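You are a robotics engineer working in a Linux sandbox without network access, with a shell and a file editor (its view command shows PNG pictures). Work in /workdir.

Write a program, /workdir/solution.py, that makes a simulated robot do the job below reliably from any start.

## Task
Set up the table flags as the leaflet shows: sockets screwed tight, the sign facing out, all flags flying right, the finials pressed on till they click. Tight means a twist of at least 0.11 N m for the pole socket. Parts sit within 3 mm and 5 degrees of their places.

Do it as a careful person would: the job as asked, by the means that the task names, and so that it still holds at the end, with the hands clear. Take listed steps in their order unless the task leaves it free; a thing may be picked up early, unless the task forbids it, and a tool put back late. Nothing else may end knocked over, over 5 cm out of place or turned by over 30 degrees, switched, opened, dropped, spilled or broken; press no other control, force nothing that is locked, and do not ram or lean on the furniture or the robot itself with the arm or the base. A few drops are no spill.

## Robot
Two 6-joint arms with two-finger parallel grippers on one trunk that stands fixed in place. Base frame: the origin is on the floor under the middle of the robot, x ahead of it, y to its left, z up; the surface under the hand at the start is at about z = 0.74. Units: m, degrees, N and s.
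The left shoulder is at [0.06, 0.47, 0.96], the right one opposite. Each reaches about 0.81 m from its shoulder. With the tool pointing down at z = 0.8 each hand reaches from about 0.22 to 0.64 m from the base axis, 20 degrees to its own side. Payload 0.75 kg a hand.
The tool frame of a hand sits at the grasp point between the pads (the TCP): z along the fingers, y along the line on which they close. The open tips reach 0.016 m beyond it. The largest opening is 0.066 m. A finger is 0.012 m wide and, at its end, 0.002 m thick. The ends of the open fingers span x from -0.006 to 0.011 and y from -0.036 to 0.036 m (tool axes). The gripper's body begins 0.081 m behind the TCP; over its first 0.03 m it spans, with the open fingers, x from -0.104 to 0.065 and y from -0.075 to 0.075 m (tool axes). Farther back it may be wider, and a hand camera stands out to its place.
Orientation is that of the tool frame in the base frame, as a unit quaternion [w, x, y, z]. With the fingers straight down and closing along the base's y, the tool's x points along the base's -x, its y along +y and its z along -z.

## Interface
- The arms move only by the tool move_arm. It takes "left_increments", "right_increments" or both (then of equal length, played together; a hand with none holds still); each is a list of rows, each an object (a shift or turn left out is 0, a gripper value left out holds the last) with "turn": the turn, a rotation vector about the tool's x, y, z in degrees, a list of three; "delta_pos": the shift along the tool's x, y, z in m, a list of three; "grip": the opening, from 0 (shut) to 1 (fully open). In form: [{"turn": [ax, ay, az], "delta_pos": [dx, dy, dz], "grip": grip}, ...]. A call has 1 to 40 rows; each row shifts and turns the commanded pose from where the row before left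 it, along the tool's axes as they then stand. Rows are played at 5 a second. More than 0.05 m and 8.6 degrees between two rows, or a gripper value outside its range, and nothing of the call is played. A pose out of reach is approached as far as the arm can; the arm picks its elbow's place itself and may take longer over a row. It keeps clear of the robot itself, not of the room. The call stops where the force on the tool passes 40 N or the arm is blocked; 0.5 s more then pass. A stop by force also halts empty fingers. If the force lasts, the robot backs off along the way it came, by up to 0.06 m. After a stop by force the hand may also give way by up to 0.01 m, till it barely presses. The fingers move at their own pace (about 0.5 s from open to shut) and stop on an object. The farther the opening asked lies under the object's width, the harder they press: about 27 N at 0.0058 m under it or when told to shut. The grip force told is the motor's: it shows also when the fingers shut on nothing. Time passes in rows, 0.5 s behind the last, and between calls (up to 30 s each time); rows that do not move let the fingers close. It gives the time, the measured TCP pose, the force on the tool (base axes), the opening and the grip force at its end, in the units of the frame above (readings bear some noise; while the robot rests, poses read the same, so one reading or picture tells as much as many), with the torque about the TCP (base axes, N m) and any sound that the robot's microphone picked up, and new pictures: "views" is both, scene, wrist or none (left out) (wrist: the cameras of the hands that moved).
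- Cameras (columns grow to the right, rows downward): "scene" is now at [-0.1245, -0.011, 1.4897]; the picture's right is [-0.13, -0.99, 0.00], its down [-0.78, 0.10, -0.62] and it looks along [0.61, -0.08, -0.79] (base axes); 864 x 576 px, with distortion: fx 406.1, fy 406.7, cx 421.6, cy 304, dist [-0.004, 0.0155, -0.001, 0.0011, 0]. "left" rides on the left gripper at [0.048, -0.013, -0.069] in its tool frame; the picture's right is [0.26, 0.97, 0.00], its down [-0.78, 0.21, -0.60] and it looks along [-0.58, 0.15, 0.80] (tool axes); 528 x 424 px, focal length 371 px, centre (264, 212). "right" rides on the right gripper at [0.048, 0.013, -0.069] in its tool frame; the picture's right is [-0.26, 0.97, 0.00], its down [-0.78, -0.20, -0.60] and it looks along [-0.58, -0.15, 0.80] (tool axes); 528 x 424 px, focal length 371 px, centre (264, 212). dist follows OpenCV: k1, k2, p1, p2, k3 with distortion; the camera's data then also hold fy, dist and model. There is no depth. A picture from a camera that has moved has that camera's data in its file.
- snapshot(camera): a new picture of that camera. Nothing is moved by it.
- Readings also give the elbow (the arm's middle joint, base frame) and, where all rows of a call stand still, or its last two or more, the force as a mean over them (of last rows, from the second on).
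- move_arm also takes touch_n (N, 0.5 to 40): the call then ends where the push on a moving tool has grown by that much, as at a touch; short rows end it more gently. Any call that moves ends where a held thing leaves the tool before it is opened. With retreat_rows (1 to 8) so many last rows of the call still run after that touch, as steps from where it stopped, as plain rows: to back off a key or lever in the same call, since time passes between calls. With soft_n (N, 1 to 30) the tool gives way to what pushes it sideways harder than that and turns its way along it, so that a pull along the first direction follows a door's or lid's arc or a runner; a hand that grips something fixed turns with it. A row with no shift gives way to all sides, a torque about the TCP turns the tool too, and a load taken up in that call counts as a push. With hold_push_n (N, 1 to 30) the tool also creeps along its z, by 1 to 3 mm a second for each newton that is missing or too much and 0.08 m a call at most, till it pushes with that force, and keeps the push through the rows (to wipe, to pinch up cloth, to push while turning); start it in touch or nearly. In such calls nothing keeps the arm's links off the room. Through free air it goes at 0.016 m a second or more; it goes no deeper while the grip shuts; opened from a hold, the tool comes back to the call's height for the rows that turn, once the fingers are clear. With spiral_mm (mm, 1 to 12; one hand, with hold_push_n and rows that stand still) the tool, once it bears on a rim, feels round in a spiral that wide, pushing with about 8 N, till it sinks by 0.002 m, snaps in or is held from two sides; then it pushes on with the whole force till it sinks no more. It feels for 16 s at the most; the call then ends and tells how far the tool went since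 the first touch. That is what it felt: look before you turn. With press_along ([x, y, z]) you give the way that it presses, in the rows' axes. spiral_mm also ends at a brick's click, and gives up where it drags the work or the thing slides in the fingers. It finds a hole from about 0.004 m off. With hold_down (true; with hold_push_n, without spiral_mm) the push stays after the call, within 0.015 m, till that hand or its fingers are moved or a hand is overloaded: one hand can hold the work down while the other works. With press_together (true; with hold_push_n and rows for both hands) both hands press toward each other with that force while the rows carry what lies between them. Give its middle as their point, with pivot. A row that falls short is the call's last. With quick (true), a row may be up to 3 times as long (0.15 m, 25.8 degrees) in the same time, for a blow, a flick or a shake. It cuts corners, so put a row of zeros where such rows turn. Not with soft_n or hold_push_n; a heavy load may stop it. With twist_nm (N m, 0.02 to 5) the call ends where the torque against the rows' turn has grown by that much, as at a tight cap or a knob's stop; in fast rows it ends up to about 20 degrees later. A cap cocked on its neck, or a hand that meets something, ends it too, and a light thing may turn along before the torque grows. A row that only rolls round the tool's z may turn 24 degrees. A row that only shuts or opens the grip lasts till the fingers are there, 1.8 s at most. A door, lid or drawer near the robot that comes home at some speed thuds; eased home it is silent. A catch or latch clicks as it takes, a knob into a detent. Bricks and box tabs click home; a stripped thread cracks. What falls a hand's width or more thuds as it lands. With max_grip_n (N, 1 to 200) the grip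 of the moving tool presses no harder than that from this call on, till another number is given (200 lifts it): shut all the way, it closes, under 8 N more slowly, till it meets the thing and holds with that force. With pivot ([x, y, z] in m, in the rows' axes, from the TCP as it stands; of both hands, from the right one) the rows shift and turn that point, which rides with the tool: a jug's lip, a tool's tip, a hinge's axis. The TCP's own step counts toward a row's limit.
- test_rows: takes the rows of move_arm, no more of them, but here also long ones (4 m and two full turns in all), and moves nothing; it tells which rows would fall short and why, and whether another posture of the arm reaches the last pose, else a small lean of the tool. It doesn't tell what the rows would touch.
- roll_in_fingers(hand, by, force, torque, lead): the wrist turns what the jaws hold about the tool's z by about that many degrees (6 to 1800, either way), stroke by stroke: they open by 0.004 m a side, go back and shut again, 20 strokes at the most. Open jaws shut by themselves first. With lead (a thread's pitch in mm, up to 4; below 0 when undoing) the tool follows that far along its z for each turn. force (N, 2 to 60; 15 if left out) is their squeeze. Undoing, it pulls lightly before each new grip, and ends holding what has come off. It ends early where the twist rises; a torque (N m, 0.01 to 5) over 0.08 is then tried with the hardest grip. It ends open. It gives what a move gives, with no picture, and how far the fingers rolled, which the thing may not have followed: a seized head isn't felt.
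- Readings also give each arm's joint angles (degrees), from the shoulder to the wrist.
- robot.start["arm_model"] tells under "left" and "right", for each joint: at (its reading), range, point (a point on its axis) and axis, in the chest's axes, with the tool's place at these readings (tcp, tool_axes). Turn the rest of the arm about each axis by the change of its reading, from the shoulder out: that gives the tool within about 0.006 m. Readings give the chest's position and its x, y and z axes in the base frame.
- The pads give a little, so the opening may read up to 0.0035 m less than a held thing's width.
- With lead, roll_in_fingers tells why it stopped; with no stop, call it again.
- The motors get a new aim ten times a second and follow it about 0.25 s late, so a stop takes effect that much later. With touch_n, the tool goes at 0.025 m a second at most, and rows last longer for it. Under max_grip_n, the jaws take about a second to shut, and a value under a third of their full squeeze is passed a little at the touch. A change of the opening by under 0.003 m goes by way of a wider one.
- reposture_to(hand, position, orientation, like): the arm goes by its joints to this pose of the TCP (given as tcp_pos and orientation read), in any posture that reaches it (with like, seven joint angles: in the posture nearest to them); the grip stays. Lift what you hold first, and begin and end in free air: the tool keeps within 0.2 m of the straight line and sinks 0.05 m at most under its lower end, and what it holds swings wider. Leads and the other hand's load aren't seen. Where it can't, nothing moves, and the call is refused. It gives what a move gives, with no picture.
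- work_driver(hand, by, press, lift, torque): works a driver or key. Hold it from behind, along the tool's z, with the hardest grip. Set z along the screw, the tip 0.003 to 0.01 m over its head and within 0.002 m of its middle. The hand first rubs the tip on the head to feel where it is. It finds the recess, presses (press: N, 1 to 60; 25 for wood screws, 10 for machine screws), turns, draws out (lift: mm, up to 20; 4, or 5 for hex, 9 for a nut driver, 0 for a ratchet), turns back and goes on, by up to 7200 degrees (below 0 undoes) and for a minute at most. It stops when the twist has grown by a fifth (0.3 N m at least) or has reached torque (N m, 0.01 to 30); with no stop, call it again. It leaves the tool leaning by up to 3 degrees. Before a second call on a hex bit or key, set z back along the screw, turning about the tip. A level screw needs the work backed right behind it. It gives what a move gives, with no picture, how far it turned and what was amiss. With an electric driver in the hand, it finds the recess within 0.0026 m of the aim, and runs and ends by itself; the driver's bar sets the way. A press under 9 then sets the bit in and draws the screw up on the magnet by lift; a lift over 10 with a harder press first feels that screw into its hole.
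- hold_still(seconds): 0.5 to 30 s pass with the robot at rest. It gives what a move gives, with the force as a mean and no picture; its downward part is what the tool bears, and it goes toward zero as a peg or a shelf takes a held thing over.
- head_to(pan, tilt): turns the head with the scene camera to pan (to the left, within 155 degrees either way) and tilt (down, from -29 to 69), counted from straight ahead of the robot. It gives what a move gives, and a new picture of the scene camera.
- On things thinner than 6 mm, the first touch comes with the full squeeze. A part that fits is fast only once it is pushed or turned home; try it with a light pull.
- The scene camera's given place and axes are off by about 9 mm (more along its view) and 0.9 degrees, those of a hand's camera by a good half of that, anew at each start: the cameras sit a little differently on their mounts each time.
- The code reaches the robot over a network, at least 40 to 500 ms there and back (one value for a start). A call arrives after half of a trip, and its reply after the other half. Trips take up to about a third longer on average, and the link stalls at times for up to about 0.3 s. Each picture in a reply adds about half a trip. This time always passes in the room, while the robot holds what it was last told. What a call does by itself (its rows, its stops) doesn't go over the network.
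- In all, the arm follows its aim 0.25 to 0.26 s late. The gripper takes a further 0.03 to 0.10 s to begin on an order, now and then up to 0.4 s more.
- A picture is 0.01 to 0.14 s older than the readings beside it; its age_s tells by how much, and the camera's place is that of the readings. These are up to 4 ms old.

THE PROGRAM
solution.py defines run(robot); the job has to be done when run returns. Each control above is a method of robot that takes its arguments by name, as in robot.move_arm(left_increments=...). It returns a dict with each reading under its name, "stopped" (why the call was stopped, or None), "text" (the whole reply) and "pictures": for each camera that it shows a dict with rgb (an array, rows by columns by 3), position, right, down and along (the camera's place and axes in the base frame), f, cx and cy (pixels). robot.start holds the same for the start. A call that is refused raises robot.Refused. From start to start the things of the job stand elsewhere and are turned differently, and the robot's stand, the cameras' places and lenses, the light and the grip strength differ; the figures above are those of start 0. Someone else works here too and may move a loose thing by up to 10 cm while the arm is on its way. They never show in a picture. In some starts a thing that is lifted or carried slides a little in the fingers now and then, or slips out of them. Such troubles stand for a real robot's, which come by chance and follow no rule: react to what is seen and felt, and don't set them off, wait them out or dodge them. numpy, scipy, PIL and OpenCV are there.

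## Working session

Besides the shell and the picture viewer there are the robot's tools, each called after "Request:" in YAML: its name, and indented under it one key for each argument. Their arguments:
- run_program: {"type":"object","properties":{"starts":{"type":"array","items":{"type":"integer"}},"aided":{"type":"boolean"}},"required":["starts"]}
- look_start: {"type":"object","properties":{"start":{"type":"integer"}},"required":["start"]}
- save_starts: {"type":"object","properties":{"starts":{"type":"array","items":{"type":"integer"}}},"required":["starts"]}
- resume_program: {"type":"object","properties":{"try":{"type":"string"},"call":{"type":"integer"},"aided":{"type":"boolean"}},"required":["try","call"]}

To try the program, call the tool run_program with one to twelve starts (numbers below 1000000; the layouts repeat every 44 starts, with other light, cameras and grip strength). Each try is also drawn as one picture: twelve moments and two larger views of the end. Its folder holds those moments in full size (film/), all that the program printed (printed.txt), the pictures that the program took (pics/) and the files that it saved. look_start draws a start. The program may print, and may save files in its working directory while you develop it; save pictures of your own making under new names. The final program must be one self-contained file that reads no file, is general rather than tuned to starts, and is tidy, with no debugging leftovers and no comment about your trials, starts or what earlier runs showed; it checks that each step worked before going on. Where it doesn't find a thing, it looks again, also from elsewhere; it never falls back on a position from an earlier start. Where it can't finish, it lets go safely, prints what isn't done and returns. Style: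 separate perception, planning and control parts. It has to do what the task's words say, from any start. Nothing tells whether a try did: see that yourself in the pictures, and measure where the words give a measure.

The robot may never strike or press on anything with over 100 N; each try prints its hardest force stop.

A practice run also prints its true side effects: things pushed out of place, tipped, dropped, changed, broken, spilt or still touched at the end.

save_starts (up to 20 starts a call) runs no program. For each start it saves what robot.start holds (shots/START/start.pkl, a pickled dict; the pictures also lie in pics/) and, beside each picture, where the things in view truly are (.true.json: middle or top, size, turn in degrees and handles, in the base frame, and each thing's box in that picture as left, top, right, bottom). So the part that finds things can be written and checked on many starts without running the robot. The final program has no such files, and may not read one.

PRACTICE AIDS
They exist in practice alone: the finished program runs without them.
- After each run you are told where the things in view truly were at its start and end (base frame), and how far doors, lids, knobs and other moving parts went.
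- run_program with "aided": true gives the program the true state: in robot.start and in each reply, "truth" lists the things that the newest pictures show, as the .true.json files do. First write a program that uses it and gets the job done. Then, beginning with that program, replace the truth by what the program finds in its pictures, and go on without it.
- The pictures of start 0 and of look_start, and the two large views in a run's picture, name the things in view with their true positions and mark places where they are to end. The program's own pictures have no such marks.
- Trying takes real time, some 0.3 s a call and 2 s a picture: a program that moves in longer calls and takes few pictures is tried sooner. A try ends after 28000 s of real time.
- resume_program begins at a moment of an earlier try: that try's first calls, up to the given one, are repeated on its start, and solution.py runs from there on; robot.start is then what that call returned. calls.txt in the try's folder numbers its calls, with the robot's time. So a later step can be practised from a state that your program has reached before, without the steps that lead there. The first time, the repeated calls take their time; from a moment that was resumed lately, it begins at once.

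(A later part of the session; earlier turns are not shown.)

```bash
cd /workdir; awk '/STEP putting the sign/{c++} c==1' runs/031_start48/dev.txt | cut -c1-190 | tail -42
```

```text
    aim step [-0.2 -0.9 -0.6] [-2.4  0.2  0. ] miss [-1.4 -4.   8.5] [-5.6  2.5 -0.8] sd [0.2 0.3 0.3]
l look 76 c523 sup 0.76/234 inn [ 0.8 -1.3 -0.4] 0.4 held 0.90/115 pad [ 4.8 21.4 23.4] c [ 28.   -2.4 803.8] tilt 9.2 T [ 33   0 801] -88 4
    aim step [ 2.6  0.9 -0.2] [ 3.8 -0.8  0.6] miss [-2.1 -4.1  8.5] [-8.   1.  -0.7] sd [0.3 0.8 1.5]
r look 77 c524 sup 0.89/448 inn [-0.   0.1  0.2] 0.0
    find sign 0.45/157 moved [ 0.3 -0.2  0.7] c [ 28.6  -2.8 804.2] tilt 5.0 T [ 34   0 801] -88 4
    aim step [-0.3 -0.7 -0.5] [-2.8  0.2 -0.1] miss [-1.9 -3.9  8.9] [-5.3  0.8 -0.6] sd [0.2 0.4 0.3]
l look 78 c526 sup 0.75/235 inn [-0.2 -0.2  0. ] 0.1 held 0.89/111 pad [ 5.5 22.2 22.7] c [ 28.3  -3.9 803.7] tilt 9.9 T [ 35   0 799] -87 5
    aim step [ 2.2  2.2 -1.5] [ 4.7 -2.2  0.9] miss [-1.9 -5.7  8.8] [-8.9  2.  -0.9] sd [0.3 0.8 1.5]
r look 79 c527 sup 0.88/449 inn [0.  0.1 0.1] 0.0
    find sign 0.18/152 moved [-0.4 -1.  -1.6] c [ 28.3  -4.2 802.1] tilt 8.6 T [ 35  -1 799] -87 5
l look 80 c534 sup 0.74/225 inn [-0.2 -0.1 -0.2] 0.1 held 0.82/66 pad [ 5.6 24.1 22.2] c [ 29.9  -5.9 796.8] tilt 4.6 T [ 37   0 792] -87 8
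    aim step [ 0.6  3.  -0.9] [ 0.4 -0.5 -0.2] miss [-0.1 -7.1  1.8] [-4.4  0.2  0.1] sd [0.7 1.  1.6]
r look 81 c535 sup 0.88/419 inn [0.1 0.1 0.2] 0.0
    find sign 0.48/154 moved [0.4 2.8 0.6] c [ 30.1  -3.9 797.4] tilt 1.2 T [ 37   0 792] -87 8
    aim step [ 1.3 -2.9 -1.2] [-3.5 -1.5 -0.5] miss [-1.4 -4.3  2.8] [-0.9  1.7  0.7] sd [0.5 0.4 0.4]
    probe -0.4 [-2.1 55.7  1.8] (array([59.,  2.]), -90.0)
l look 82 c543 sup 0.72/223 inn [-0.2  0.2  0.8] 0.1 held 0.87/66 pad [ 5.4 22.2 22.5] c [ 31.8  -4.2 794. ] tilt 8.1 T [ 38   0 791] -87 9
    aim step [-1.2  0.4  2.4] [1.9 0.2 0.2] miss [ 1.6 -5.2 -1. ] [-6.  -0.5  0.1] sd [0.7 0.9 1.5]
r look 83 c544 sup 0.88/420 inn [ 0.2 -0.1  0.4] 0.0
    find sign 0.78/83 moved [-0.9  1.2 -1.8] c [ 30.4  -3.7 792.2] tilt 1.7 T [ 38   0 790] -87 9
    aim step [ 0.5 -1.6  2.9] [-4.8 -2.3 -0.6] miss [ 0.9 -3.2 -4.2] [-1.2  1.8  0.7] sd [0.5 0.4 0.5]
    probe -1.1 [ 0.1 56.8 -5.4] (array([59.,  2.]), -90.0)
      sink 0.0 [ 3.3  0.2 -5.2] [-8.3 11.7  3.3]
      sink 1.5 [ 2.4  0.  -5.5] [-2.2  2.5  5.2]
      sink 3.0 [ 2.   0.  -5.8] [ 1.5 -1.2  1.6]
l look 84 c553 sup 0.71/218 inn [-0.3  0.2  0.2] 0.0 held 0.84/66 pad [ 5.3 21.3 22.7] c [ 32.8   0.7 792. ] tilt 8.2 T [ 39   4 790] -87 11
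    aim step [-1.7  1.4 -1.7] [ 4.8  2.5 -0. ] miss [ 3.8 -0.2 -4. ] [-4.6 -2.9  0.4] sd [0.8 1.  1.6]
r look 85 c554 sup 0.89/414 inn [0.2 0.  0.2] 0.0
    find sign 0.90/75 moved [ 3.6  3.  -2.1] c [ 36.8   3.3 788.9] tilt 2.8 T [ 39   4 790] -87 11
    aim step [ 0.1 -2.4 -0.1] [-4.6 -0.4 -1.1] miss [ 3.7  2.6 -3.7] [ 0.1 -2.5  1.3] sd [0.6 0.3 0.4]
      sink 0.0 [ 3.3  1.3 -3.6] [-7.4 10.9  4.2]
      sink 1.5 [ 3.1  0.9 -3.4] [-9.5 11.   4.4]
      sink 3.0 [ 2.6  1.2 -3.7] [ 0.8 -0.8  1.3]
l look 86 c563 sup 0.69/216 inn [ 0.1 -0.2 -0.2] 0.1 held 0.82/65 pad [ 5.3 21.1 22.7] c [ 31.8   1.2 792.4] tilt 7.0 T [ 38   4 790] -88 9
    aim step [-0.   1.9 -0.1] [4.5 0.9 0.8] miss [ 2.2  0.7 -3.5] [-4.  -1.3 -0.7] sd [0.8 1.  1.5]
r look 87 c564 sup 0.89/411 inn [0.4 0.1 0.1] 0.0
    find sign 0.89/77 moved [ 3.7  2.5 -2.1] c [ 35.6   3.7 789.4] tilt 2.0 T [ 38   4 790] -88 9
    aim step [-0.5 -1.9 -0.1] [-4.2  0.6 -0.9] miss [ 2.7  2.9 -3.1] [ 0.3 -1.8 -0. ] sd [0.6 0.3 0.4]
r look 88 c567 sup 0.69/411 inn [ 0. -0. -0.] 0.0
    find sign 0.21/94 moved [-0.1 -0.  -2.9] c [ 29.9  -0.  786.1] tilt 0.1 T [ 29   5 780] -90 90
  seated sign [-0.1 -0.  -1.9] [-0.  -0.1  0. ]
SETBACK the sign did not stay on the slot
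```

```bash
cd /workdir; wc -l dev/*.py; cat build.sh; cat summ.sh; ls runs | tail -30
```

```text
    63 dev/devtools.py
   105 dev/p0_geometry.py
   139 dev/p1_kit.py
   299 dev/p2_perception.py
   136 dev/p2z_survey.py
   244 dev/p3_planning.py
   248 dev/p3z_grasps.py
   286 dev/p4_control.py
   458 dev/p5_skills.py
   231 dev/p6_job.py
    69 dev/x1.py
    15 dev/x10.py
    15 dev/x11.py
    23 dev/x12.py
    26 dev/x2.py
    17 dev/x3.py
    51 dev/x4.py
    25 dev/x5.py
    16 dev/x6.py
    22 dev/x7.py
    16 dev/x8.py
    29 dev/x9.py
     4 dev/xall.py
    98 dev/xbase.py
  2635 total
#!/bin/bash
# build.sh [devtail...]: joins the parts into solution.py; lines ending in #dev are dropped from the clean build
cd /workdir; cat $(LC_ALL=C ls dev/p[0-8]*.py) > full.py; grep -v '#dev$' full.py > lib.py
if [ -n "$1" ]; then cat full.py dev/devtools.py "$@" > solution.py; else cp lib.py solution.py; fi
python3 -c "import ast;ast.parse(open('solution.py').read());ast.parse(open('lib.py').read())"
#!/bin/bash
# summ.sh NNN: short summary of each start of a run
for d in /workdir/runs/$1_*; do echo "== $(basename $d) $(grep ^END $d/dev.txt) | probes $(grep -c '^    probe' $d/dev.txt) | tries $(awk '/^STEP/{if(n>1)printf "%s:%d ",s,n; n=0; s=$4 $5} /^    depth/{n++} END{if(n>1)printf "%s:%d",s,n}' $d/dev.txt) | yaw $(grep '  flag yaw' $d/dev.txt | awk '{printf "%s ",$3}')"; grep -E "heard" $d/dev.txt | grep -v snap | cut -c1-100 | head -3; done
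027_start14
027_start16
027_start29
027_start33
027_start8
028_start11
028_start14
028_start16
028_start29
028_start43
028_start5
028_start6
028_start8
029_start11
029_start14
029_start6
029_start8
030_start6
031_start47
031_start48
031_start49
031_start50
031_start54
031_start58
031_start65
031_start70
031_start75
031_start85
031_start86
031_start87
```

```bash
cd /workdir; cat dev/p0*.py dev/p1*.py
```

```text
"""Sets up the table flags: sockets, sign, poles, flags and finials, in the leaflet's order.

Parts of the file: geometry, the kit's shapes, perception, planning, control, the job.
Poses are 4 x 4 matrices in the board's frame: its origin is on the floor under the middle
of the board, x runs away from the robot, y to the left and z up. Lengths are in metres.
"""
import re
from contextlib import suppress
from copy import copy
from dataclasses import dataclass, replace
from functools import cached_property, partial
from itertools import groupby, product, takewhile

import cv2
import numpy as np
from scipy.linalg import block_diag
from scipy.spatial import ConvexHull
from scipy.spatial.distance import cdist
from scipy.spatial.transform import Rotation

# ======================================================================================
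# Geometry
# ======================================================================================

MM = 0.001
DEG = np.pi / 180
UP = np.array([0.0, 0.0, 1.0])


def unit(v):
    return np.asarray(v, float) / (np.linalg.norm(v) + 1e-12)


def pose(position=(0, 0, 0), rotation=None):
    result = np.eye(4)
    result[:3, 3] = position
    if rotation is not None:
        result[:3, :3] = rotation
    return result


def turn(vector):
    return cv2.Rodrigues(np.array(vector, float))[0]


def turn_y(angle):
    c, s = np.cos(angle), np.sin(angle)
    return np.array([[c, 0, s], [0, 1, 0], [-s, 0, c]])


def turn_z(angle):
    c, s = np.cos(angle), np.sin(angle)
    return np.array([[c, -s, 0], [s, c, 0], [0, 0, 1]])


def turn_between(a, b):
    """The shortest rotation that takes direction a to direction b."""
    axis = np.cross(a, b)
    return turn(unit(axis) * np.arctan2(np.linalg.norm(axis), np.dot(a, b)))


def angle_between(a, b):
    return np.arccos(np.clip(unit(a) @ unit(b), -1, 1))


def yaw_of(t):
    return np.arctan2(-t[0, 1], t[1, 1])


def inverse(t):
    return pose(-t[:3, :3].T @ t[:3, 3], t[:3, :3].T)


def carry(t, points):
    return np.asarray(points) @ t[:3, :3].T + t[:3, 3]


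def shifted(t, offset):
    return pose(t[:3, 3] + offset, t[:3, :3])


def from_twist(twist):
    return pose(twist[:3], turn(twist[3:]))


def to_twist(t):
    return np.r_[t[:3, 3], Rotation.from_matrix(t[:3, :3]).as_rotvec()]


def adjoint(t):
    """Maps a small twist given in the frame t to the frame that t is given in."""
    result = np.zeros((6, 6))
    result[:3, :3] = result[3:, 3:] = t[:3, :3]
    result[:3, 3:] = np.cross(t[:3, 3], t[:3, :3], axis=0)
    return result


def spread(shift, angle):
    """Covariance of a twist from its standard deviations in mm and degrees."""
    return np.diag(np.r_[np.ones(3) * shift * MM, np.ones(3) * angle * DEG] ** 2)


def seen_from(t, covariance):
    """The covariance of a twist in the frame t, for the frame that t is given in."""
    return adjoint(t) @ covariance @ adjoint(t).T


# ======================================================================================
# The shapes of the kit and of the hand
# ======================================================================================

class Solid:
    """A convex piece, and how it stands out against what is round it in a picture."""

    def __init__(self, points, tone='any', origin=None):
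        self.points, self.tone, self.origin = np.asarray(points, float), tone, origin

    @cached_property
    def planes(self):
        if self.origin:
            return self.origin[0].planes @ inverse(self.origin[1])
        return np.unique(ConvexHull(self.points, qhull_options='QJ').equations.round(4), axis=0)

    def at(self, where):
        return Solid(carry(where, self.points), self.tone, (self, where))


def block(xs, ys, zs, tone='any', bevel=0.0):
    """A box between the given bounds, all in mm."""
    corners = np.array(list(product(xs, ys, zs)), float)
    if bevel:
        inward = np.sign(corners.mean(0) - corners) * bevel
        corners = np.concatenate([corners + inward * (1 - axis) for axis in np.eye(3)])
    return Solid(corners * MM, tone)


def lathe(profile, tone='any', x=0.0, y=0.0):
    """An upright round piece from its (radius, height) pairs, all in mm."""
    around = np.arange(32) * np.pi / 16
    rings = [np.c_[x + r * np.cos(around), y + r * np.sin(around), np.full(32, z)] for r, z in profile]
    return Solid(np.concatenate(rings) * MM, tone)


TABLE_Z, BOARD_Z, PLINTH_Z = 0.740, 0.749, 0.771
BOARD_HALF = np.array([0.16, 0.41])
STUDS = [np.array([0.074, y, PLINTH_Z]) for y in (-0.125, 0.0, 0.125)]
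SLOT = np.array([0.030, 0.0, PLINTH_Z])
CUPS = [np.array([0.100, y, BOARD_Z]) for y in (0.230, 0.292, 0.354)]

BOARD = [block((-160, 160), (-410, 410), (749, 749), 'board')]
PLINTH = [block((17.5, 102.5), (-160, 160), (749, 771), 'dark', bevel=2)]
SLOT_RIM = [block((24.8, 35.2), (-64, 64), (771, 778), 'brass')]
STUD = [lathe([(2.9, 0), (2.9, 9), (1.9, 10)], 'bright')]
WOODWORK = ([lathe([(9.4, 749), (9.4, 779)], 'wood', 100, y) for y in (230, 292, 354)]
            + [lathe([(3.4, 749), (3.4, 753.4)], 'wood', -85.5, y) for y in (230, 292, 354)])

SHAPES = {
    'socket': [lathe([(13.4, 0), (13.9, 0.5), (13.9, 10.1), (11.7, 11.8)], 'brass'),
               lathe([(9.2, 5), (9.2, 41.3), (8.5, 42)], 'brass')],
    'finial': [lathe([(7.1, 0), (7.1, 11.4), (5, 14)], 'brass'),
               lathe([(8.3 * np.cos(a), 20.4 + 8.3 * np.sin(a)) for a in np.linspace(-1.5, 1.5, 15)], 'brass')],
    'pole': [lathe([(5, 80.5), (6.9, 83.5), (6.9, 97.2)], 'brass'),
             lathe([(3.1, 0), (4, 0.9), (4, 179.1), (3.1, 180)], 'pale')],
    'flag': [lathe([(7, 0), (7, 70)], 'pale'), block((-1, 1), (-112, -6.9), (0, 70), 'dyed')],
    'sign': [block((-2, 2), (-60, 60), (0, 34))],
}
SIGN_FACE = [block((-2, -1.9), (-59.7, 59.7), (0.5, 33.3), 'red')]
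ROUND = ('socket', 'finial', 'pole')
SET_DOWN = ('socket', 'finial')
COLLAR = 0.0972
# A mast is a pole with its flag, whose loose sleeve hangs toward the cloth.
SHAPES['mast'] = ([solid.at(pose([0, -0.0007, 0])) for solid in SHAPES['flag']]
                  + [solid.at(pose(-COLLAR * UP)) for solid in SHAPES['pole']])
HEIGHT = {'socket': 0.042, 'finial': 0.0287, 'pole': 0.180, 'flag': 0.070, 'sign': 0.034, 'mast': 0.180 - COLLAR,
          'stud': 0.010, 'slot': 0.007}

FULL_OPENING = 0.066
FINGER = np.array([[9.4, 0, 14.9], [-0.6, 0, 14.9], [9.4, 1.77, 14.9], [-0.6, 1.77, 14.9], [22.8, 4.87, -35],
                   [-18.4, 4.87, -35], [19.3, 23.7, -35], [-8, 18, -35]]) * MM
KNUCKLE = block((-24, 28), (5, 30), (-62, -33)).points


def fingers(opening, piece=FINGER):
    """Both fingers in the tool's frame."""
    return [Solid((piece + [0, opening / 2, 0]) * [1, side, 1], 'dark') for side in (1, -1)]


def beads(*rows):
    """Spheres that stand in for a shape in clearance checks; a row is (xs, ys, zs, radius) in mm."""
    return np.array([[*centre, row[3]] for row in rows for centre in product(*row[:3])], float) * MM


def carry_beads(where, spheres):
    return np.c_[carry(where, spheres[:, :3]), spheres[:, 3]]


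BEADS = {
    'socket': beads(([-6, 6], [-6, 6], [6], 6.5), ([0], [0], [14, 21, 28, 34], 10)),
    'finial': beads(([0], [0], [6, 13, 20.4], 8.5)),
    'pole': beads(([0], [0], range(4, 180, 7), 4.5), ([0], [0], [85, 91], 7.5)),
    'flag': beads(([0], [0], range(7, 64, 8), 7.5), ([0], range(-109, -10, 12), range(3, 70, 16), 3)),
    'sign': beads(([0], range(-57, 58, 9), [3, 17, 31], 3)),
}
FINGER_BEADS = beads(([2, 7], [1], [12], 3), ([-2, 4, 10], [3.5], [2], 4), ([-6, 3, 12], [7], [-12], 6),
                     ([-9, 2, 13], [12], [-28], 9), ([-10, 14], [17], [-48], 14))
BODY_BEADS = beads(([0], range(-60, 61, 20), [-78], 21), ([-3], [0], [-110, -140, -170, -200], 32),
                   ([-50], [0], [-120], 20), ([-83], [0], [-118], 29), ([55], [-13, 13], [-77], 14),
                   ([35], [0], [-85], 12))
# Table, board, plinth, slot, sign holder, the leaning leaflet (three steps), the things beside the board, the wall shelf.
FURNITURE = np.array([[(-200, -1200, 0), (800, 1200, 740)], [(-160, -410, 0), (160, 410, 749)],
                      [(17.5, -160, 0), (102.5, 160, 771)], [(25, -64, 0), (35, 64, 778)],
                      [(-93, -122, 0), (-77, -38, 758)], [(175, -310, 0), (800, 310, 780)],
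                      [(210, -320, 0), (800, 320, 830)], [(250, -330, 0), (800, 330, 1010)],
                      [(150, -1200, 0), (800, -450, 1100)], [(230, -1200, 1250), (800, 1200, 2000)]]) * MM
FIXED_BEADS = beads(([100], [230, 292, 354], [757, 770], 11), ([74], [-125, 0, 125], [777], 4),
                    ([-85.5], [230, 292, 354], [750], 4))


@dataclass(eq=False)
class Part:
    """A part of the kit. Its pose has the origin at its foot and z along its axis."""
    kind: str
    pose: np.ndarray
    colour: str = 'brass'
    fitted: bool = False

    @property
    def foot(self):
        return self.pose[:3, 3]

    @property
    def axis(self):
        return self.pose[:3, 2]

    @property
    def top(self):
        return self.foot + HEIGHT[self.kind] * self.axis

    @property
    def upright(self):
        return self.axis[2] > 0.9

    def solids(self):
        return [solid.at(self.pose) for solid in SHAPES[self.kind]]
```

```bash
cd /workdir; cat dev/p2_*.py dev/p2z*.py
```

```text
# ======================================================================================
# Perception
# ======================================================================================

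EDGE_BIAS = 0.3


def yellowness(colour):
    return (colour[..., 0] + colour[..., 1] - 2 * colour[..., 2]) / (colour.sum(-1) + 30)


def lightness(colour):
    return np.log(colour.sum(-1) + 30)


def saturation(colour):
    return np.ptp(colour, axis=-1) / (colour.max(-1) + 20)


# A tone is stronger in a piece than round it; a shade only tells what the piece itself looks like.
TONES = {
    'brass': lambda colour: 2 * yellowness(colour),
    'red': lambda colour: 2 * (colour[..., 0] - colour[..., 1]) / (colour.sum(-1) + 30),
    'wood': lambda colour: 4 * yellowness(colour),
    'board': lambda colour: -6 * yellowness(colour),
    'bright': lightness,
    'dark': lambda colour: -lightness(colour),
}
SHADES = {
    'any': lambda colour: 1.0,
    'pale': lambda colour: (0.42 - saturation(colour)) / 0.15,
    'dyed': lambda colour: (saturation(colour) - 0.10) / 0.12,
}


def contrast(tone, inside, outside):
    """From 0 to 1: how much two colours look like a piece of this tone and its surround."""
    if tone in TONES:
        return np.clip((TONES[tone](inside) - TONES[tone](outside)) / 0.35, 0, 1)
    return np.clip(np.linalg.norm(inside - outside, axis=-1) / 35, 0, 1) * np.clip(SHADES[tone](inside), 0, 1)


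class View:
    """One picture. Its covers are the solids, in the camera's frame, that may hide things."""

    def __init__(self, picture):
        self.rgb = np.asarray(picture['rgb'])
        self.focal = np.array([picture['f'], picture.get('fy', picture['f'])])
        self.centre = np.array([picture['cx'], picture['cy']]) - 0.5
        if np.any(picture.get('dist', 0)):
            lens = np.array([[self.focal[0], 0, self.centre[0]], [0, self.focal[1], self.centre[1]], [0, 0, 1]])
            self.rgb = cv2.undistort(self.rgb, lens, np.asarray(picture['dist'], float))
        self.smooth = cv2.GaussianBlur(self.rgb.astype(np.float32), (0, 0), 0.7)
        self.size = np.array(self.rgb.shape[1::-1])
        u, _, v = np.linalg.svd(np.c_[picture['right'], picture['down'], picture['along']])
        self.told = pose(picture['position'], u @ v)
        self.pose = self.told
        self.covers = []

    def behind(self, solids):
        """The same picture with these solids among its covers."""
        view = copy(self)
        view.covers = self.covers + [solid.at(inverse(self.pose)) for solid in solids]
        return view

    def pixels(self, points):
        return points[..., :2] / points[..., 2:] * self.focal + self.centre

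    def colours(self, pixels):
        pixels = pixels.astype(np.float32)
        return cv2.remap(self.smooth, pixels[..., 0], pixels[..., 1], cv2.INTER_LINEAR,
                         borderMode=cv2.BORDER_REPLICATE)

    def on_level(self, pixels, z):
        """Where the rays through the pixels meet the level plane at height z."""
        flat = (np.asarray(pixels) - self.centre) / self.focal
        rays = np.concatenate([flat, np.ones(flat.shape[:-1] + (1,))], -1) @ self.pose[:3, :3].T
        return self.pose[:3, 3] + rays * ((z - self.pose[2, 3]) / np.minimum(rays[..., 2:], -1e-6))

    def hull(self, points, near=0.012):
        """The corners of a convex piece's silhouette, in the camera's frame."""
        front = points[:, 2] > near
        if not front.any():
            return points[:0]
        if not front.all():
            a, b = points[front][:, None], points[~front][None]
            cut = a + (b - a) * (a[..., 2:] - near) / (a[..., 2:] - b[..., 2:])
            points = np.concatenate([points[front], cut.reshape(-1, 3)])
        return points[cv2.convexHull(self.pixels(points).astype(np.float32), returnPoints=False)[:, 0]]

    @staticmethod
    def hidden(points, covers, margin):
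        result = np.zeros(len(points), bool)
        for cover in covers:
            slope = points @ cover.planes[:, :3].T
            crossing = (margin - cover.planes[:, 3]) / np.where(slope == 0, 1e-12, slope)
            enter = np.where(slope < 0, crossing, 0).max(1, initial=0)
            result |= enter < np.where(slope >= 0, crossing, 1).min(1, initial=1)
        return result

    def outline(self, solids, to_camera, step=3.0):
        """Visible points along the silhouettes: (tone, points, outward normals) for each. Like tones merge."""
        hulls = [self.hull(carry(to_camera, solid.points)) for solid in solids]
        rims = []
        for corners in hulls:
            pixels = self.pixels(corners)
            sides = np.roll(pixels, -1, 0) - pixels
            lengths = np.linalg.norm(sides, axis=1) + 1e-9
            rims.append((pixels, np.c_[sides[:, 1], -sides[:, 0]] / lengths[:, None], lengths))
        result = []
        for k, (corners, (_, normals, lengths)) in enumerate(zip(hulls, rims)):
            if len(corners) < 3:
                continue
            ends = np.r_[0, np.cumsum(lengths)]
            along = np.arange(step / 2, ends[-1], step)
            side = np.searchsorted(ends, along) - 1
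            a, b = corners[side], np.roll(corners, -1, 0)[side]
            share = ((along - ends[side]) / lengths[side])[:, None]
            points = a + (b - a) * share * a[:, 2:] / (share * a[:, 2:] + (1 - share) * b[:, 2:])
            pixels = self.pixels(points)
            keep = ((pixels > 4) & (pixels < self.size - 5)).all(1) & (points[:, 2] > 0.02)
            points, pixels, normals = points[keep], pixels[keep], normals[side[keep]]
            unlike = [solid.at(to_camera) for solid in solids if solid.tone != solids[k].tone]
            keep = ~(self.hidden(points, self.covers, 0.0008) | self.hidden(points, unlike, -0.0003))
            for j, (others, outward, _) in enumerate(rims):
                if j != k and len(others) >= 3 and solids[j].tone == solids[k].tone:
                    keep &= ((pixels + normals) @ outward.T - (others * outward).sum(1)).max(1) > 0
            if keep.any():
                result.append((solids[k].tone, points[keep], normals[keep]))
        return result

    def find_edges(self, tone, pixels, normals, reach):
        """For each outline point, the offset along its normal to the likeliest edge, and its weight."""
        steps = np.arange(-reach - 2, reach + 2.01, 0.5)
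        line = pixels[:, None] + steps[:, None] * normals[:, None]
        aside = np.c_[-normals[:, 1], normals[:, 0]][:, None]
        colour = sum(self.colours(line + k * aside) for k in (-1, 0, 1)) / 3
        slope = np.linalg.norm(colour[:, 5:-3] - colour[:, 3:-5], axis=-1)
        peak = np.zeros(slope.shape, bool)
        peak[:, 1:-1] = (slope[:, 1:-1] >= slope[:, :-2]) & (slope[:, 1:-1] > slope[:, 2:])
        weight = peak * contrast(tone, colour[:, :-8], colour[:, 8:]) * slope / (slope + 6)
        steps = steps[4:-4]
        best = np.clip((weight * np.exp(-0.8 * (steps / reach) ** 2)).argmax(1), 1, len(steps) - 2)
        row = np.arange(len(pixels))
        before, at, after = (slope[row, best + k] for k in (-1, 0, 1))
        fine = np.clip(0.5 * (before - after) / (before - 2 * at + after - 1e-9), -1, 1)
        return steps[best] + 0.5 * fine, weight[row, best]

    def motion(self, points):
        """Pixel shift of each point for a twist in the camera's frame: n x 2 x 6."""
        rows = np.zeros((len(points), 2, 3))
        rows[:, 0, 0], rows[:, 1, 1] = self.focal
        rows[:, :, 2] = -self.focal * points[:, :2] / points[:, 2:]
        rows /= points[:, 2, None, None]
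        return np.concatenate([rows, np.cross(points[:, None], rows)], -1)


@dataclass
class Fit:
    """A fitted pose, its covariance in its own frame, and the share of the outline that edges bear out."""
    pose: np.ndarray
    covariance: np.ndarray
    support: float = 0.0
    points: int = 0
    score: float = -np.inf

    @property
    def good(self):
        return self.support > 0.35 and self.points >= 12


@dataclass
class Sight:
    """Groups of solids seen in a view; to_camera takes the frame of the sought pose to the camera's."""
    view: View
    groups: list
    to_camera: np.ndarray

    def outlines(self, where, step=3.0):
        return [piece for solids in self.groups for piece in self.view.outline(solids, self.to_camera @ where, step)]


def sight_of(view, kind, guess, to_camera):
    """What is best to be seen of a part: the sign's white rim is often lost against the leaflet."""
    if kind != 'sign':
        return Sight(view, [SHAPES[kind]], to_camera)
    from_front = inverse(to_camera @ guess)[0, 3] < -0.05
    return Sight(view.behind(SLOT_RIM), [SIGN_FACE if from_front else SHAPES[kind]], to_camera)


def emphasis(count):
    """Long outlines must not outvote short ones, since their errors are not independent."""
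    return min(1.0, np.sqrt(50 / count))


class Shifts:
    """Rates small changes of a pose quickly, by shifting its outline over the picture.

    A change is counted in standard deviations along modes, from the one that shows least to the one that shows most.
    """

    def __init__(self, sight, where, covariance, step):
        self.view, self.where, self.pieces = sight.view, where, sight.outlines(where, step)
        self.step, self.modes, self.across = step, np.linalg.cholesky(covariance), np.zeros((1, 6))
        if self.pieces:
            points, normals = (np.concatenate([piece[k] for piece in self.pieces]) for k in (1, 2))
            shift = self.view.motion(points) @ adjoint(sight.to_camera @ where) @ self.modes
            across = np.einsum('ni,nij->nj', normals, shift)
            axes = np.linalg.eigh(across.T @ across)[1]
            self.shift, self.across, self.modes = shift @ axes, across @ axes, self.modes @ axes

    def rate(self, trials, width):
        score, first = np.zeros(len(trials)), 0
        for tone, part, outward in self.pieces:
            pick = np.unique(np.linspace(0, len(part) - 1, int(240 / self.step)).astype(int))
            moved = self.view.pixels(part[pick]) + np.einsum('nij,kj->kni', self.shift[first + pick], trials)
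            inside, outside = (self.view.colours(moved + side * width * outward[pick]) for side in (-1, 1))
            count = len(part) * self.step / 3
            score += contrast(tone, inside, outside).mean(1) * count * emphasis(count)
            first += len(part)
        return score

    def pose(self, trial):
        return self.where @ from_twist(self.modes @ trial)


def likely_poses(sight, guess, covariance, count):
    """Coarse search: shifts the outline over the picture as far as the covariance allows."""
    shifts = Shifts(sight, guess, covariance, step=6.0)
    size = np.sqrt(np.mean(shifts.across ** 2, axis=0))
    axes = [np.linspace(-3, 3, 2 * min(int(s * 1.2), most) + 1) if s > 0.85 and most else [0.0]
            for s, most in zip(size, (0, 0, 1, 3, 14, 16))]
    trials = np.array(list(product(*axes)))
    trials = trials[np.linalg.norm(trials, axis=1) < 3.6]
    score, found = shifts.rate(trials, 2.5) - 0.6 * (trials ** 2).sum(1), []
    while len(found) < count and np.isfinite(score).any():
        best = trials[score.argmax()]
        found.append(shifts.pose(best))
        score[(((trials - best) * size) ** 2).sum(1) < 25] = -np.inf
    return found


def other_poses(sight, where, covariance):
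    """Where else the outline fits well, along each mode; a few short edges are easily matched wrongly."""
    shifts, found = Shifts(sight, where, covariance, step=3.0), []
    for mode, size in zip(np.eye(6), np.percentile(np.abs(shifts.across), 97, axis=0)):
        pixels = np.arange(-25, 25.1, 0.7)
        pixels = pixels[(np.abs(pixels) < 4.5 * size) & (np.abs(pixels) > 1.8)]
        if len(pixels):
            trials = np.r_[0, pixels / size][:, None] * mode
            score = shifts.rate(trials, 1.5)
            peaks = [k for k in range(2, len(score) - 1) if score[k - 1] < score[k] >= score[k + 1]]
            found += [(score[k] / (score[0] + 1), shifts.pose(trials[k])) for k in peaks]
    return [where for share, where in sorted(found, key=lambda entry: -entry[0])[:4] if share > 0.75]


def refine(sights, start, guess, covariance, reaches=(7, 5, 3.5, 2.5, 2.5)):
    """Pulls the outlines onto the pictures' edges. A seventh unknown is how far blur swells an outline."""
    prior, where = block_diag(np.linalg.inv(covariance), 1 / EDGE_BIAS ** 2), start
    for reach in reaches:
        rows, offsets, weights, shares = [], [], [], []
        for sight in sights:
            to_camera = adjoint(sight.to_camera @ where)
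            for tone, points, normals in sight.outlines(where):
                offset, weight = sight.view.find_edges(tone, sight.view.pixels(points), normals, reach)
                motion = np.einsum('ni,nij->nj', normals, sight.view.motion(points)) @ to_camera
                rows.append(np.c_[motion, np.ones(len(points))])
                offsets.append(offset)
                weights.append(weight)
                shares.append(np.full(len(points), emphasis(len(points))))
        if not rows:
            return Fit(guess, covariance)
        rows, offsets, weights, shares = map(np.concatenate, (rows, offsets, weights, shares))
        away, step = np.r_[to_twist(inverse(guess) @ where), 0], np.zeros(7)
        for _ in range(4):
            left = offsets - rows @ step
            trust = weights * shares / (1 + (left / (0.3 * reach)) ** 2) ** 2 / (0.35 * reach) ** 2
            information = rows.T @ (rows * trust[:, None]) + prior
            step = np.linalg.solve(information, rows.T @ (trust * offsets) - prior @ away)
        where = where @ from_twist(step[:6])
    agree = np.minimum(weights / 0.35, 1) * np.exp(-0.5 * (offsets - rows @ step) ** 2)
    score = agree @ shares - 0.5 * (away + step) @ prior @ (away + step)
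    return Fit(where, np.linalg.inv(information)[:6, :6], agree @ shares / shares.sum(), len(agree), score)


def fit_pose(sights, guess, covariance, tries=3):
    """The pose near the guess at which the solids best explain the pictures."""
    def best(fits):
        return max(fits, key=lambda fit: fit.score)

    fit = best(refine(sights, start, guess, covariance) for start in likely_poses(sights[0], guess, covariance, tries))
    for _ in range(2):
        others = other_poses(sights[0], fit.pose, covariance)
        last, fit = fit, best([fit] + [refine(sights, start, guess, covariance, (3.5, 2.5, 2.5)) for start in others])
        if fit.score < last.score + 2:
            break
    return fit


def find_board(view):
    """The board's pose in the base frame, from a picture of the scene camera, or None. Sets the view's pose."""
    pieces = [(BOARD, 1.0), (PLINTH, 1.0), (SLOT_RIM, 0.5)]
    best = -np.inf, None
    for x, y, yaw in product((0.35, 0.45, 0.55), (-0.2, -0.1, 0, 0.1), (-8, -4, 0, 4, 8)):
        where = pose([x, y, 0], turn_z(yaw * DEG))
        shifts = np.array(list(product(np.arange(-5, 5.1, 1), np.arange(-5, 5.1, 1), [0]))) * 0.01
        score = np.zeros(len(shifts))
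        for solids, weight in pieces:
            for tone, points, normals in view.outline(solids, inverse(view.told) @ where, step=12.0):
                pixels = view.pixels(points + (shifts @ view.told[:3, :3])[:, None])
                edge = contrast(tone, view.colours(pixels - 4 * normals), view.colours(pixels + 4 * normals))
                score += weight * edge.mean(1)
        best = max(best, (score.max(), shifted(where, shifts[score.argmax()])), key=lambda entry: entry[0])
    guess = best[1]
    doubt = spread(np.array([8, 8, 1]), np.array([0.1, 0.1, 2.5])) + seen_from(inverse(guess) @ view.told, spread(9, 0.7))
    groups = [BOARD, PLINTH, SLOT_RIM] + [[solid] for solid in WOODWORK[:3]]
    fit = fit_pose([Sight(view, groups, inverse(view.told))], guess, doubt, tries=4)
    if fit.support < 0.4:
        return None
    view.pose = inverse(fit.pose) @ view.told
    level = turn_between(fit.pose[:3, 2], UP)
    origin = view.told[:3, 3] + level @ (fit.pose[:3, 3] - view.told[:3, 3])
    return pose(origin * [1, 1, 0], level @ fit.pose[:3, :3])


BOARD_COLOUR = np.array([73, 77, 79])
# For each colour: its hue and how far that may stray, in degrees, and its usual saturation.
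PAINTS = {'brass': (44, 16, 0.5), 'teal': (177, 25, 0.55), 'orange': (25, 10, 0.7), 'purple': (275, 35, 0.35),
          'red': (6, 14, 0.5)}
PAINTED = {'socket': SHAPES['socket'], 'finial': SHAPES['finial'], 'pole': SHAPES['pole'][:1],
           'flag': SHAPES['flag'][1:], 'sign': SHAPES['sign']}


def surface_z(spot):
    """The height of what a loose part rests on at this spot."""
    solid = FURNITURE[:3]
    return solid[((solid[:, 0, :2] < spot[:2]) & (spot[:2] < solid[:, 1, :2])).all(1), 1, 2].max(initial=TABLE_Z)


def resting_poses(kind):
    """The ways in which a part can stand or lie, with the middle of its paint over the origin."""
    turns = [turn_z(yaw * DEG) for yaw in {'flag': range(0, 360, 10), 'sign': range(-90, 90, 10)}.get(kind, [0])]
    if kind in ROUND:
        turns += [turn_z(yaw * DEG) @ turn_y(np.pi / 2) for yaw in range(0, 360, 10 if kind == 'pole' else 30)]
    points = np.concatenate([solid.points for solid in SHAPES[kind]])
    paint = np.concatenate([solid.points for solid in PAINTED[kind]])
    middle = (paint.min(0) + paint.max(0)) / 2
    return [(pose(np.r_[-(r @ middle)[:2], -(points @ r[2]).min()], r), middle) for r in turns]


class Survey:
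    """Finds the loose parts by their colours in a picture of the scene camera."""

    def __init__(self, view):
        self.view, self.to_camera = view, inverse(view.pose)
        board = np.median(view.smooth[self.mask(BOARD) > 0], axis=0)
        balanced = view.smooth * (BOARD_COLOUR / board / 255).astype(np.float32)
        self.hue, self.saturation, _ = cv2.split(cv2.cvtColor(balanced, cv2.COLOR_RGB2HSV))
        self.open = self.mask([block((-300, 165), (-540, 560), (740, 790)), block((-300, 100), (-420, 0), (740, 825))])
        self.explain(SLOT_RIM + WOODWORK)

    def mask(self, solids):
        """How much of each pixel the solids cover."""
        result = np.zeros(self.view.size[::-1], np.uint8)
        for solid in solids:
            corners = self.view.pixels(self.view.hull(carry(self.to_camera, solid.points)))
            cv2.fillConvexPoly(result, np.round(corners * 16).astype(np.int32), 1, shift=4)
        return result.astype(np.float32)

    def explain(self, solids):
        """Takes what is known out of the search."""
        self.open *= 1 - cv2.dilate(self.mask(solids), np.ones((3, 3)))

    def paint(self, colour):
        hue, stray, usual = PAINTS[colour]
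        return (np.abs((self.hue - hue + 180) % 360 - 180) < stray) * np.clip(4 * self.saturation / usual - 2.6, 0, 1)

    def shows(self, part):
        """The share of a part's paint that is seen where the part should be."""
        mask = self.mask([solid.at(part.pose) for solid in PAINTED[part.kind]])
        return (mask * self.paint(part.colour)).sum() / max(mask.sum(), 1)

    def match(self, kind, paint, pixel, rest, middle):
        """Slides one resting pose's silhouette round a pixel: (how well it covers the paint, pose)."""
        height, spot = carry(rest, middle)[2], np.array([0, 0, BOARD_Z])
        for _ in range(2):
            spot = self.view.on_level(pixel, surface_z(spot) + height)
        where = shifted(rest, spot - height * UP)
        mask = self.mask([solid.at(where) for solid in PAINTED[kind]])
        x, y, w, h = cv2.boundingRect(mask.astype(np.uint8))
        reach = 10
        if min(x, y) < reach + 2 or (self.view.size - [x + w, y + h]).min() < reach + 2:
            return 0.0, where
        shape = mask[y - 2:y + h + 2, x - 2:x + w + 2]
        window = np.s_[y - 2 - reach:y + h + 2 + reach, x - 2 - reach:x + w + 2 + reach]
        inside, around, known = (cv2.matchTemplate(image[window], template, cv2.TM_CCORR) for image, template in (
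            (paint, shape), (paint, cv2.dilate(shape, np.ones((5, 5))) - shape), (1 - self.open, shape)))
        score = inside / (shape.sum() - 0.5 * known + around) * (0.88 + 0.12 * rest[2, 2])
        _, best, _, place = cv2.minMaxLoc(score)
        return best, shifted(where, self.view.on_level(pixel + np.array(place) - reach, spot[2]) - spot)

    def search(self, kind, colour):
        """The likeliest pose for a part that is not yet accounted for, or None."""
        paint = (self.paint(colour) * self.open).astype(np.float32)
        _, _, stats, pixels = cv2.connectedComponentsWithStats((paint > 0.5).astype(np.uint8))
        found = [self.match(kind, paint, pixel, *rest) for pixel in pixels[1:][stats[1:, cv2.CC_STAT_AREA] >= 8]
                 for rest in resting_poses(kind)]
        found = sorted(found, key=lambda entry: -entry[0])
        if not found or found[0][0] < 0.25:
            return None
        if kind in SET_DOWN:
            return found[0][1]
        sight = Sight(self.view, [SHAPES[kind]], self.to_camera)
        fits = [refine([sight], where, where, resting_doubt(where, 4, 4), (3.5, 2.5, 2.5))
                for score, where in found[:40] if score > 0.7 * found[0][0]]
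        return max(fits, key=lambda fit: fit.score).pose


def identify(view, kind, spot):
    """How a small part stands or lies near a spot, from a close picture."""
    sight, fits = Sight(view, [SHAPES[kind]], inverse(view.pose)), []
    for rest, _ in resting_poses(kind):
        where = shifted(rest, np.r_[spot[:2], surface_z(spot)])
        doubt = resting_doubt(where, 8, 1, 2, 1) if rest[2, 2] > 0.5 else resting_doubt(where, 8, 12, 4, 12)
        middle = pose(HEIGHT[kind] / 2 * UP)
        fits.append(fit_pose([sight], where, seen_from(middle, doubt), tries=2))
    return max(fits, key=lambda fit: fit.score * fit.support)


def resting_doubt(where, shift, yaw, lift=0.5, tilt=0.3):
    """The covariance, in its own frame, of a part that may have slid and turned on its surface."""
    level = spread(np.array([shift, shift, lift]), np.array([tilt, tilt, yaw]))
    return seen_from(pose(rotation=where[:3, :3].T), level)
```

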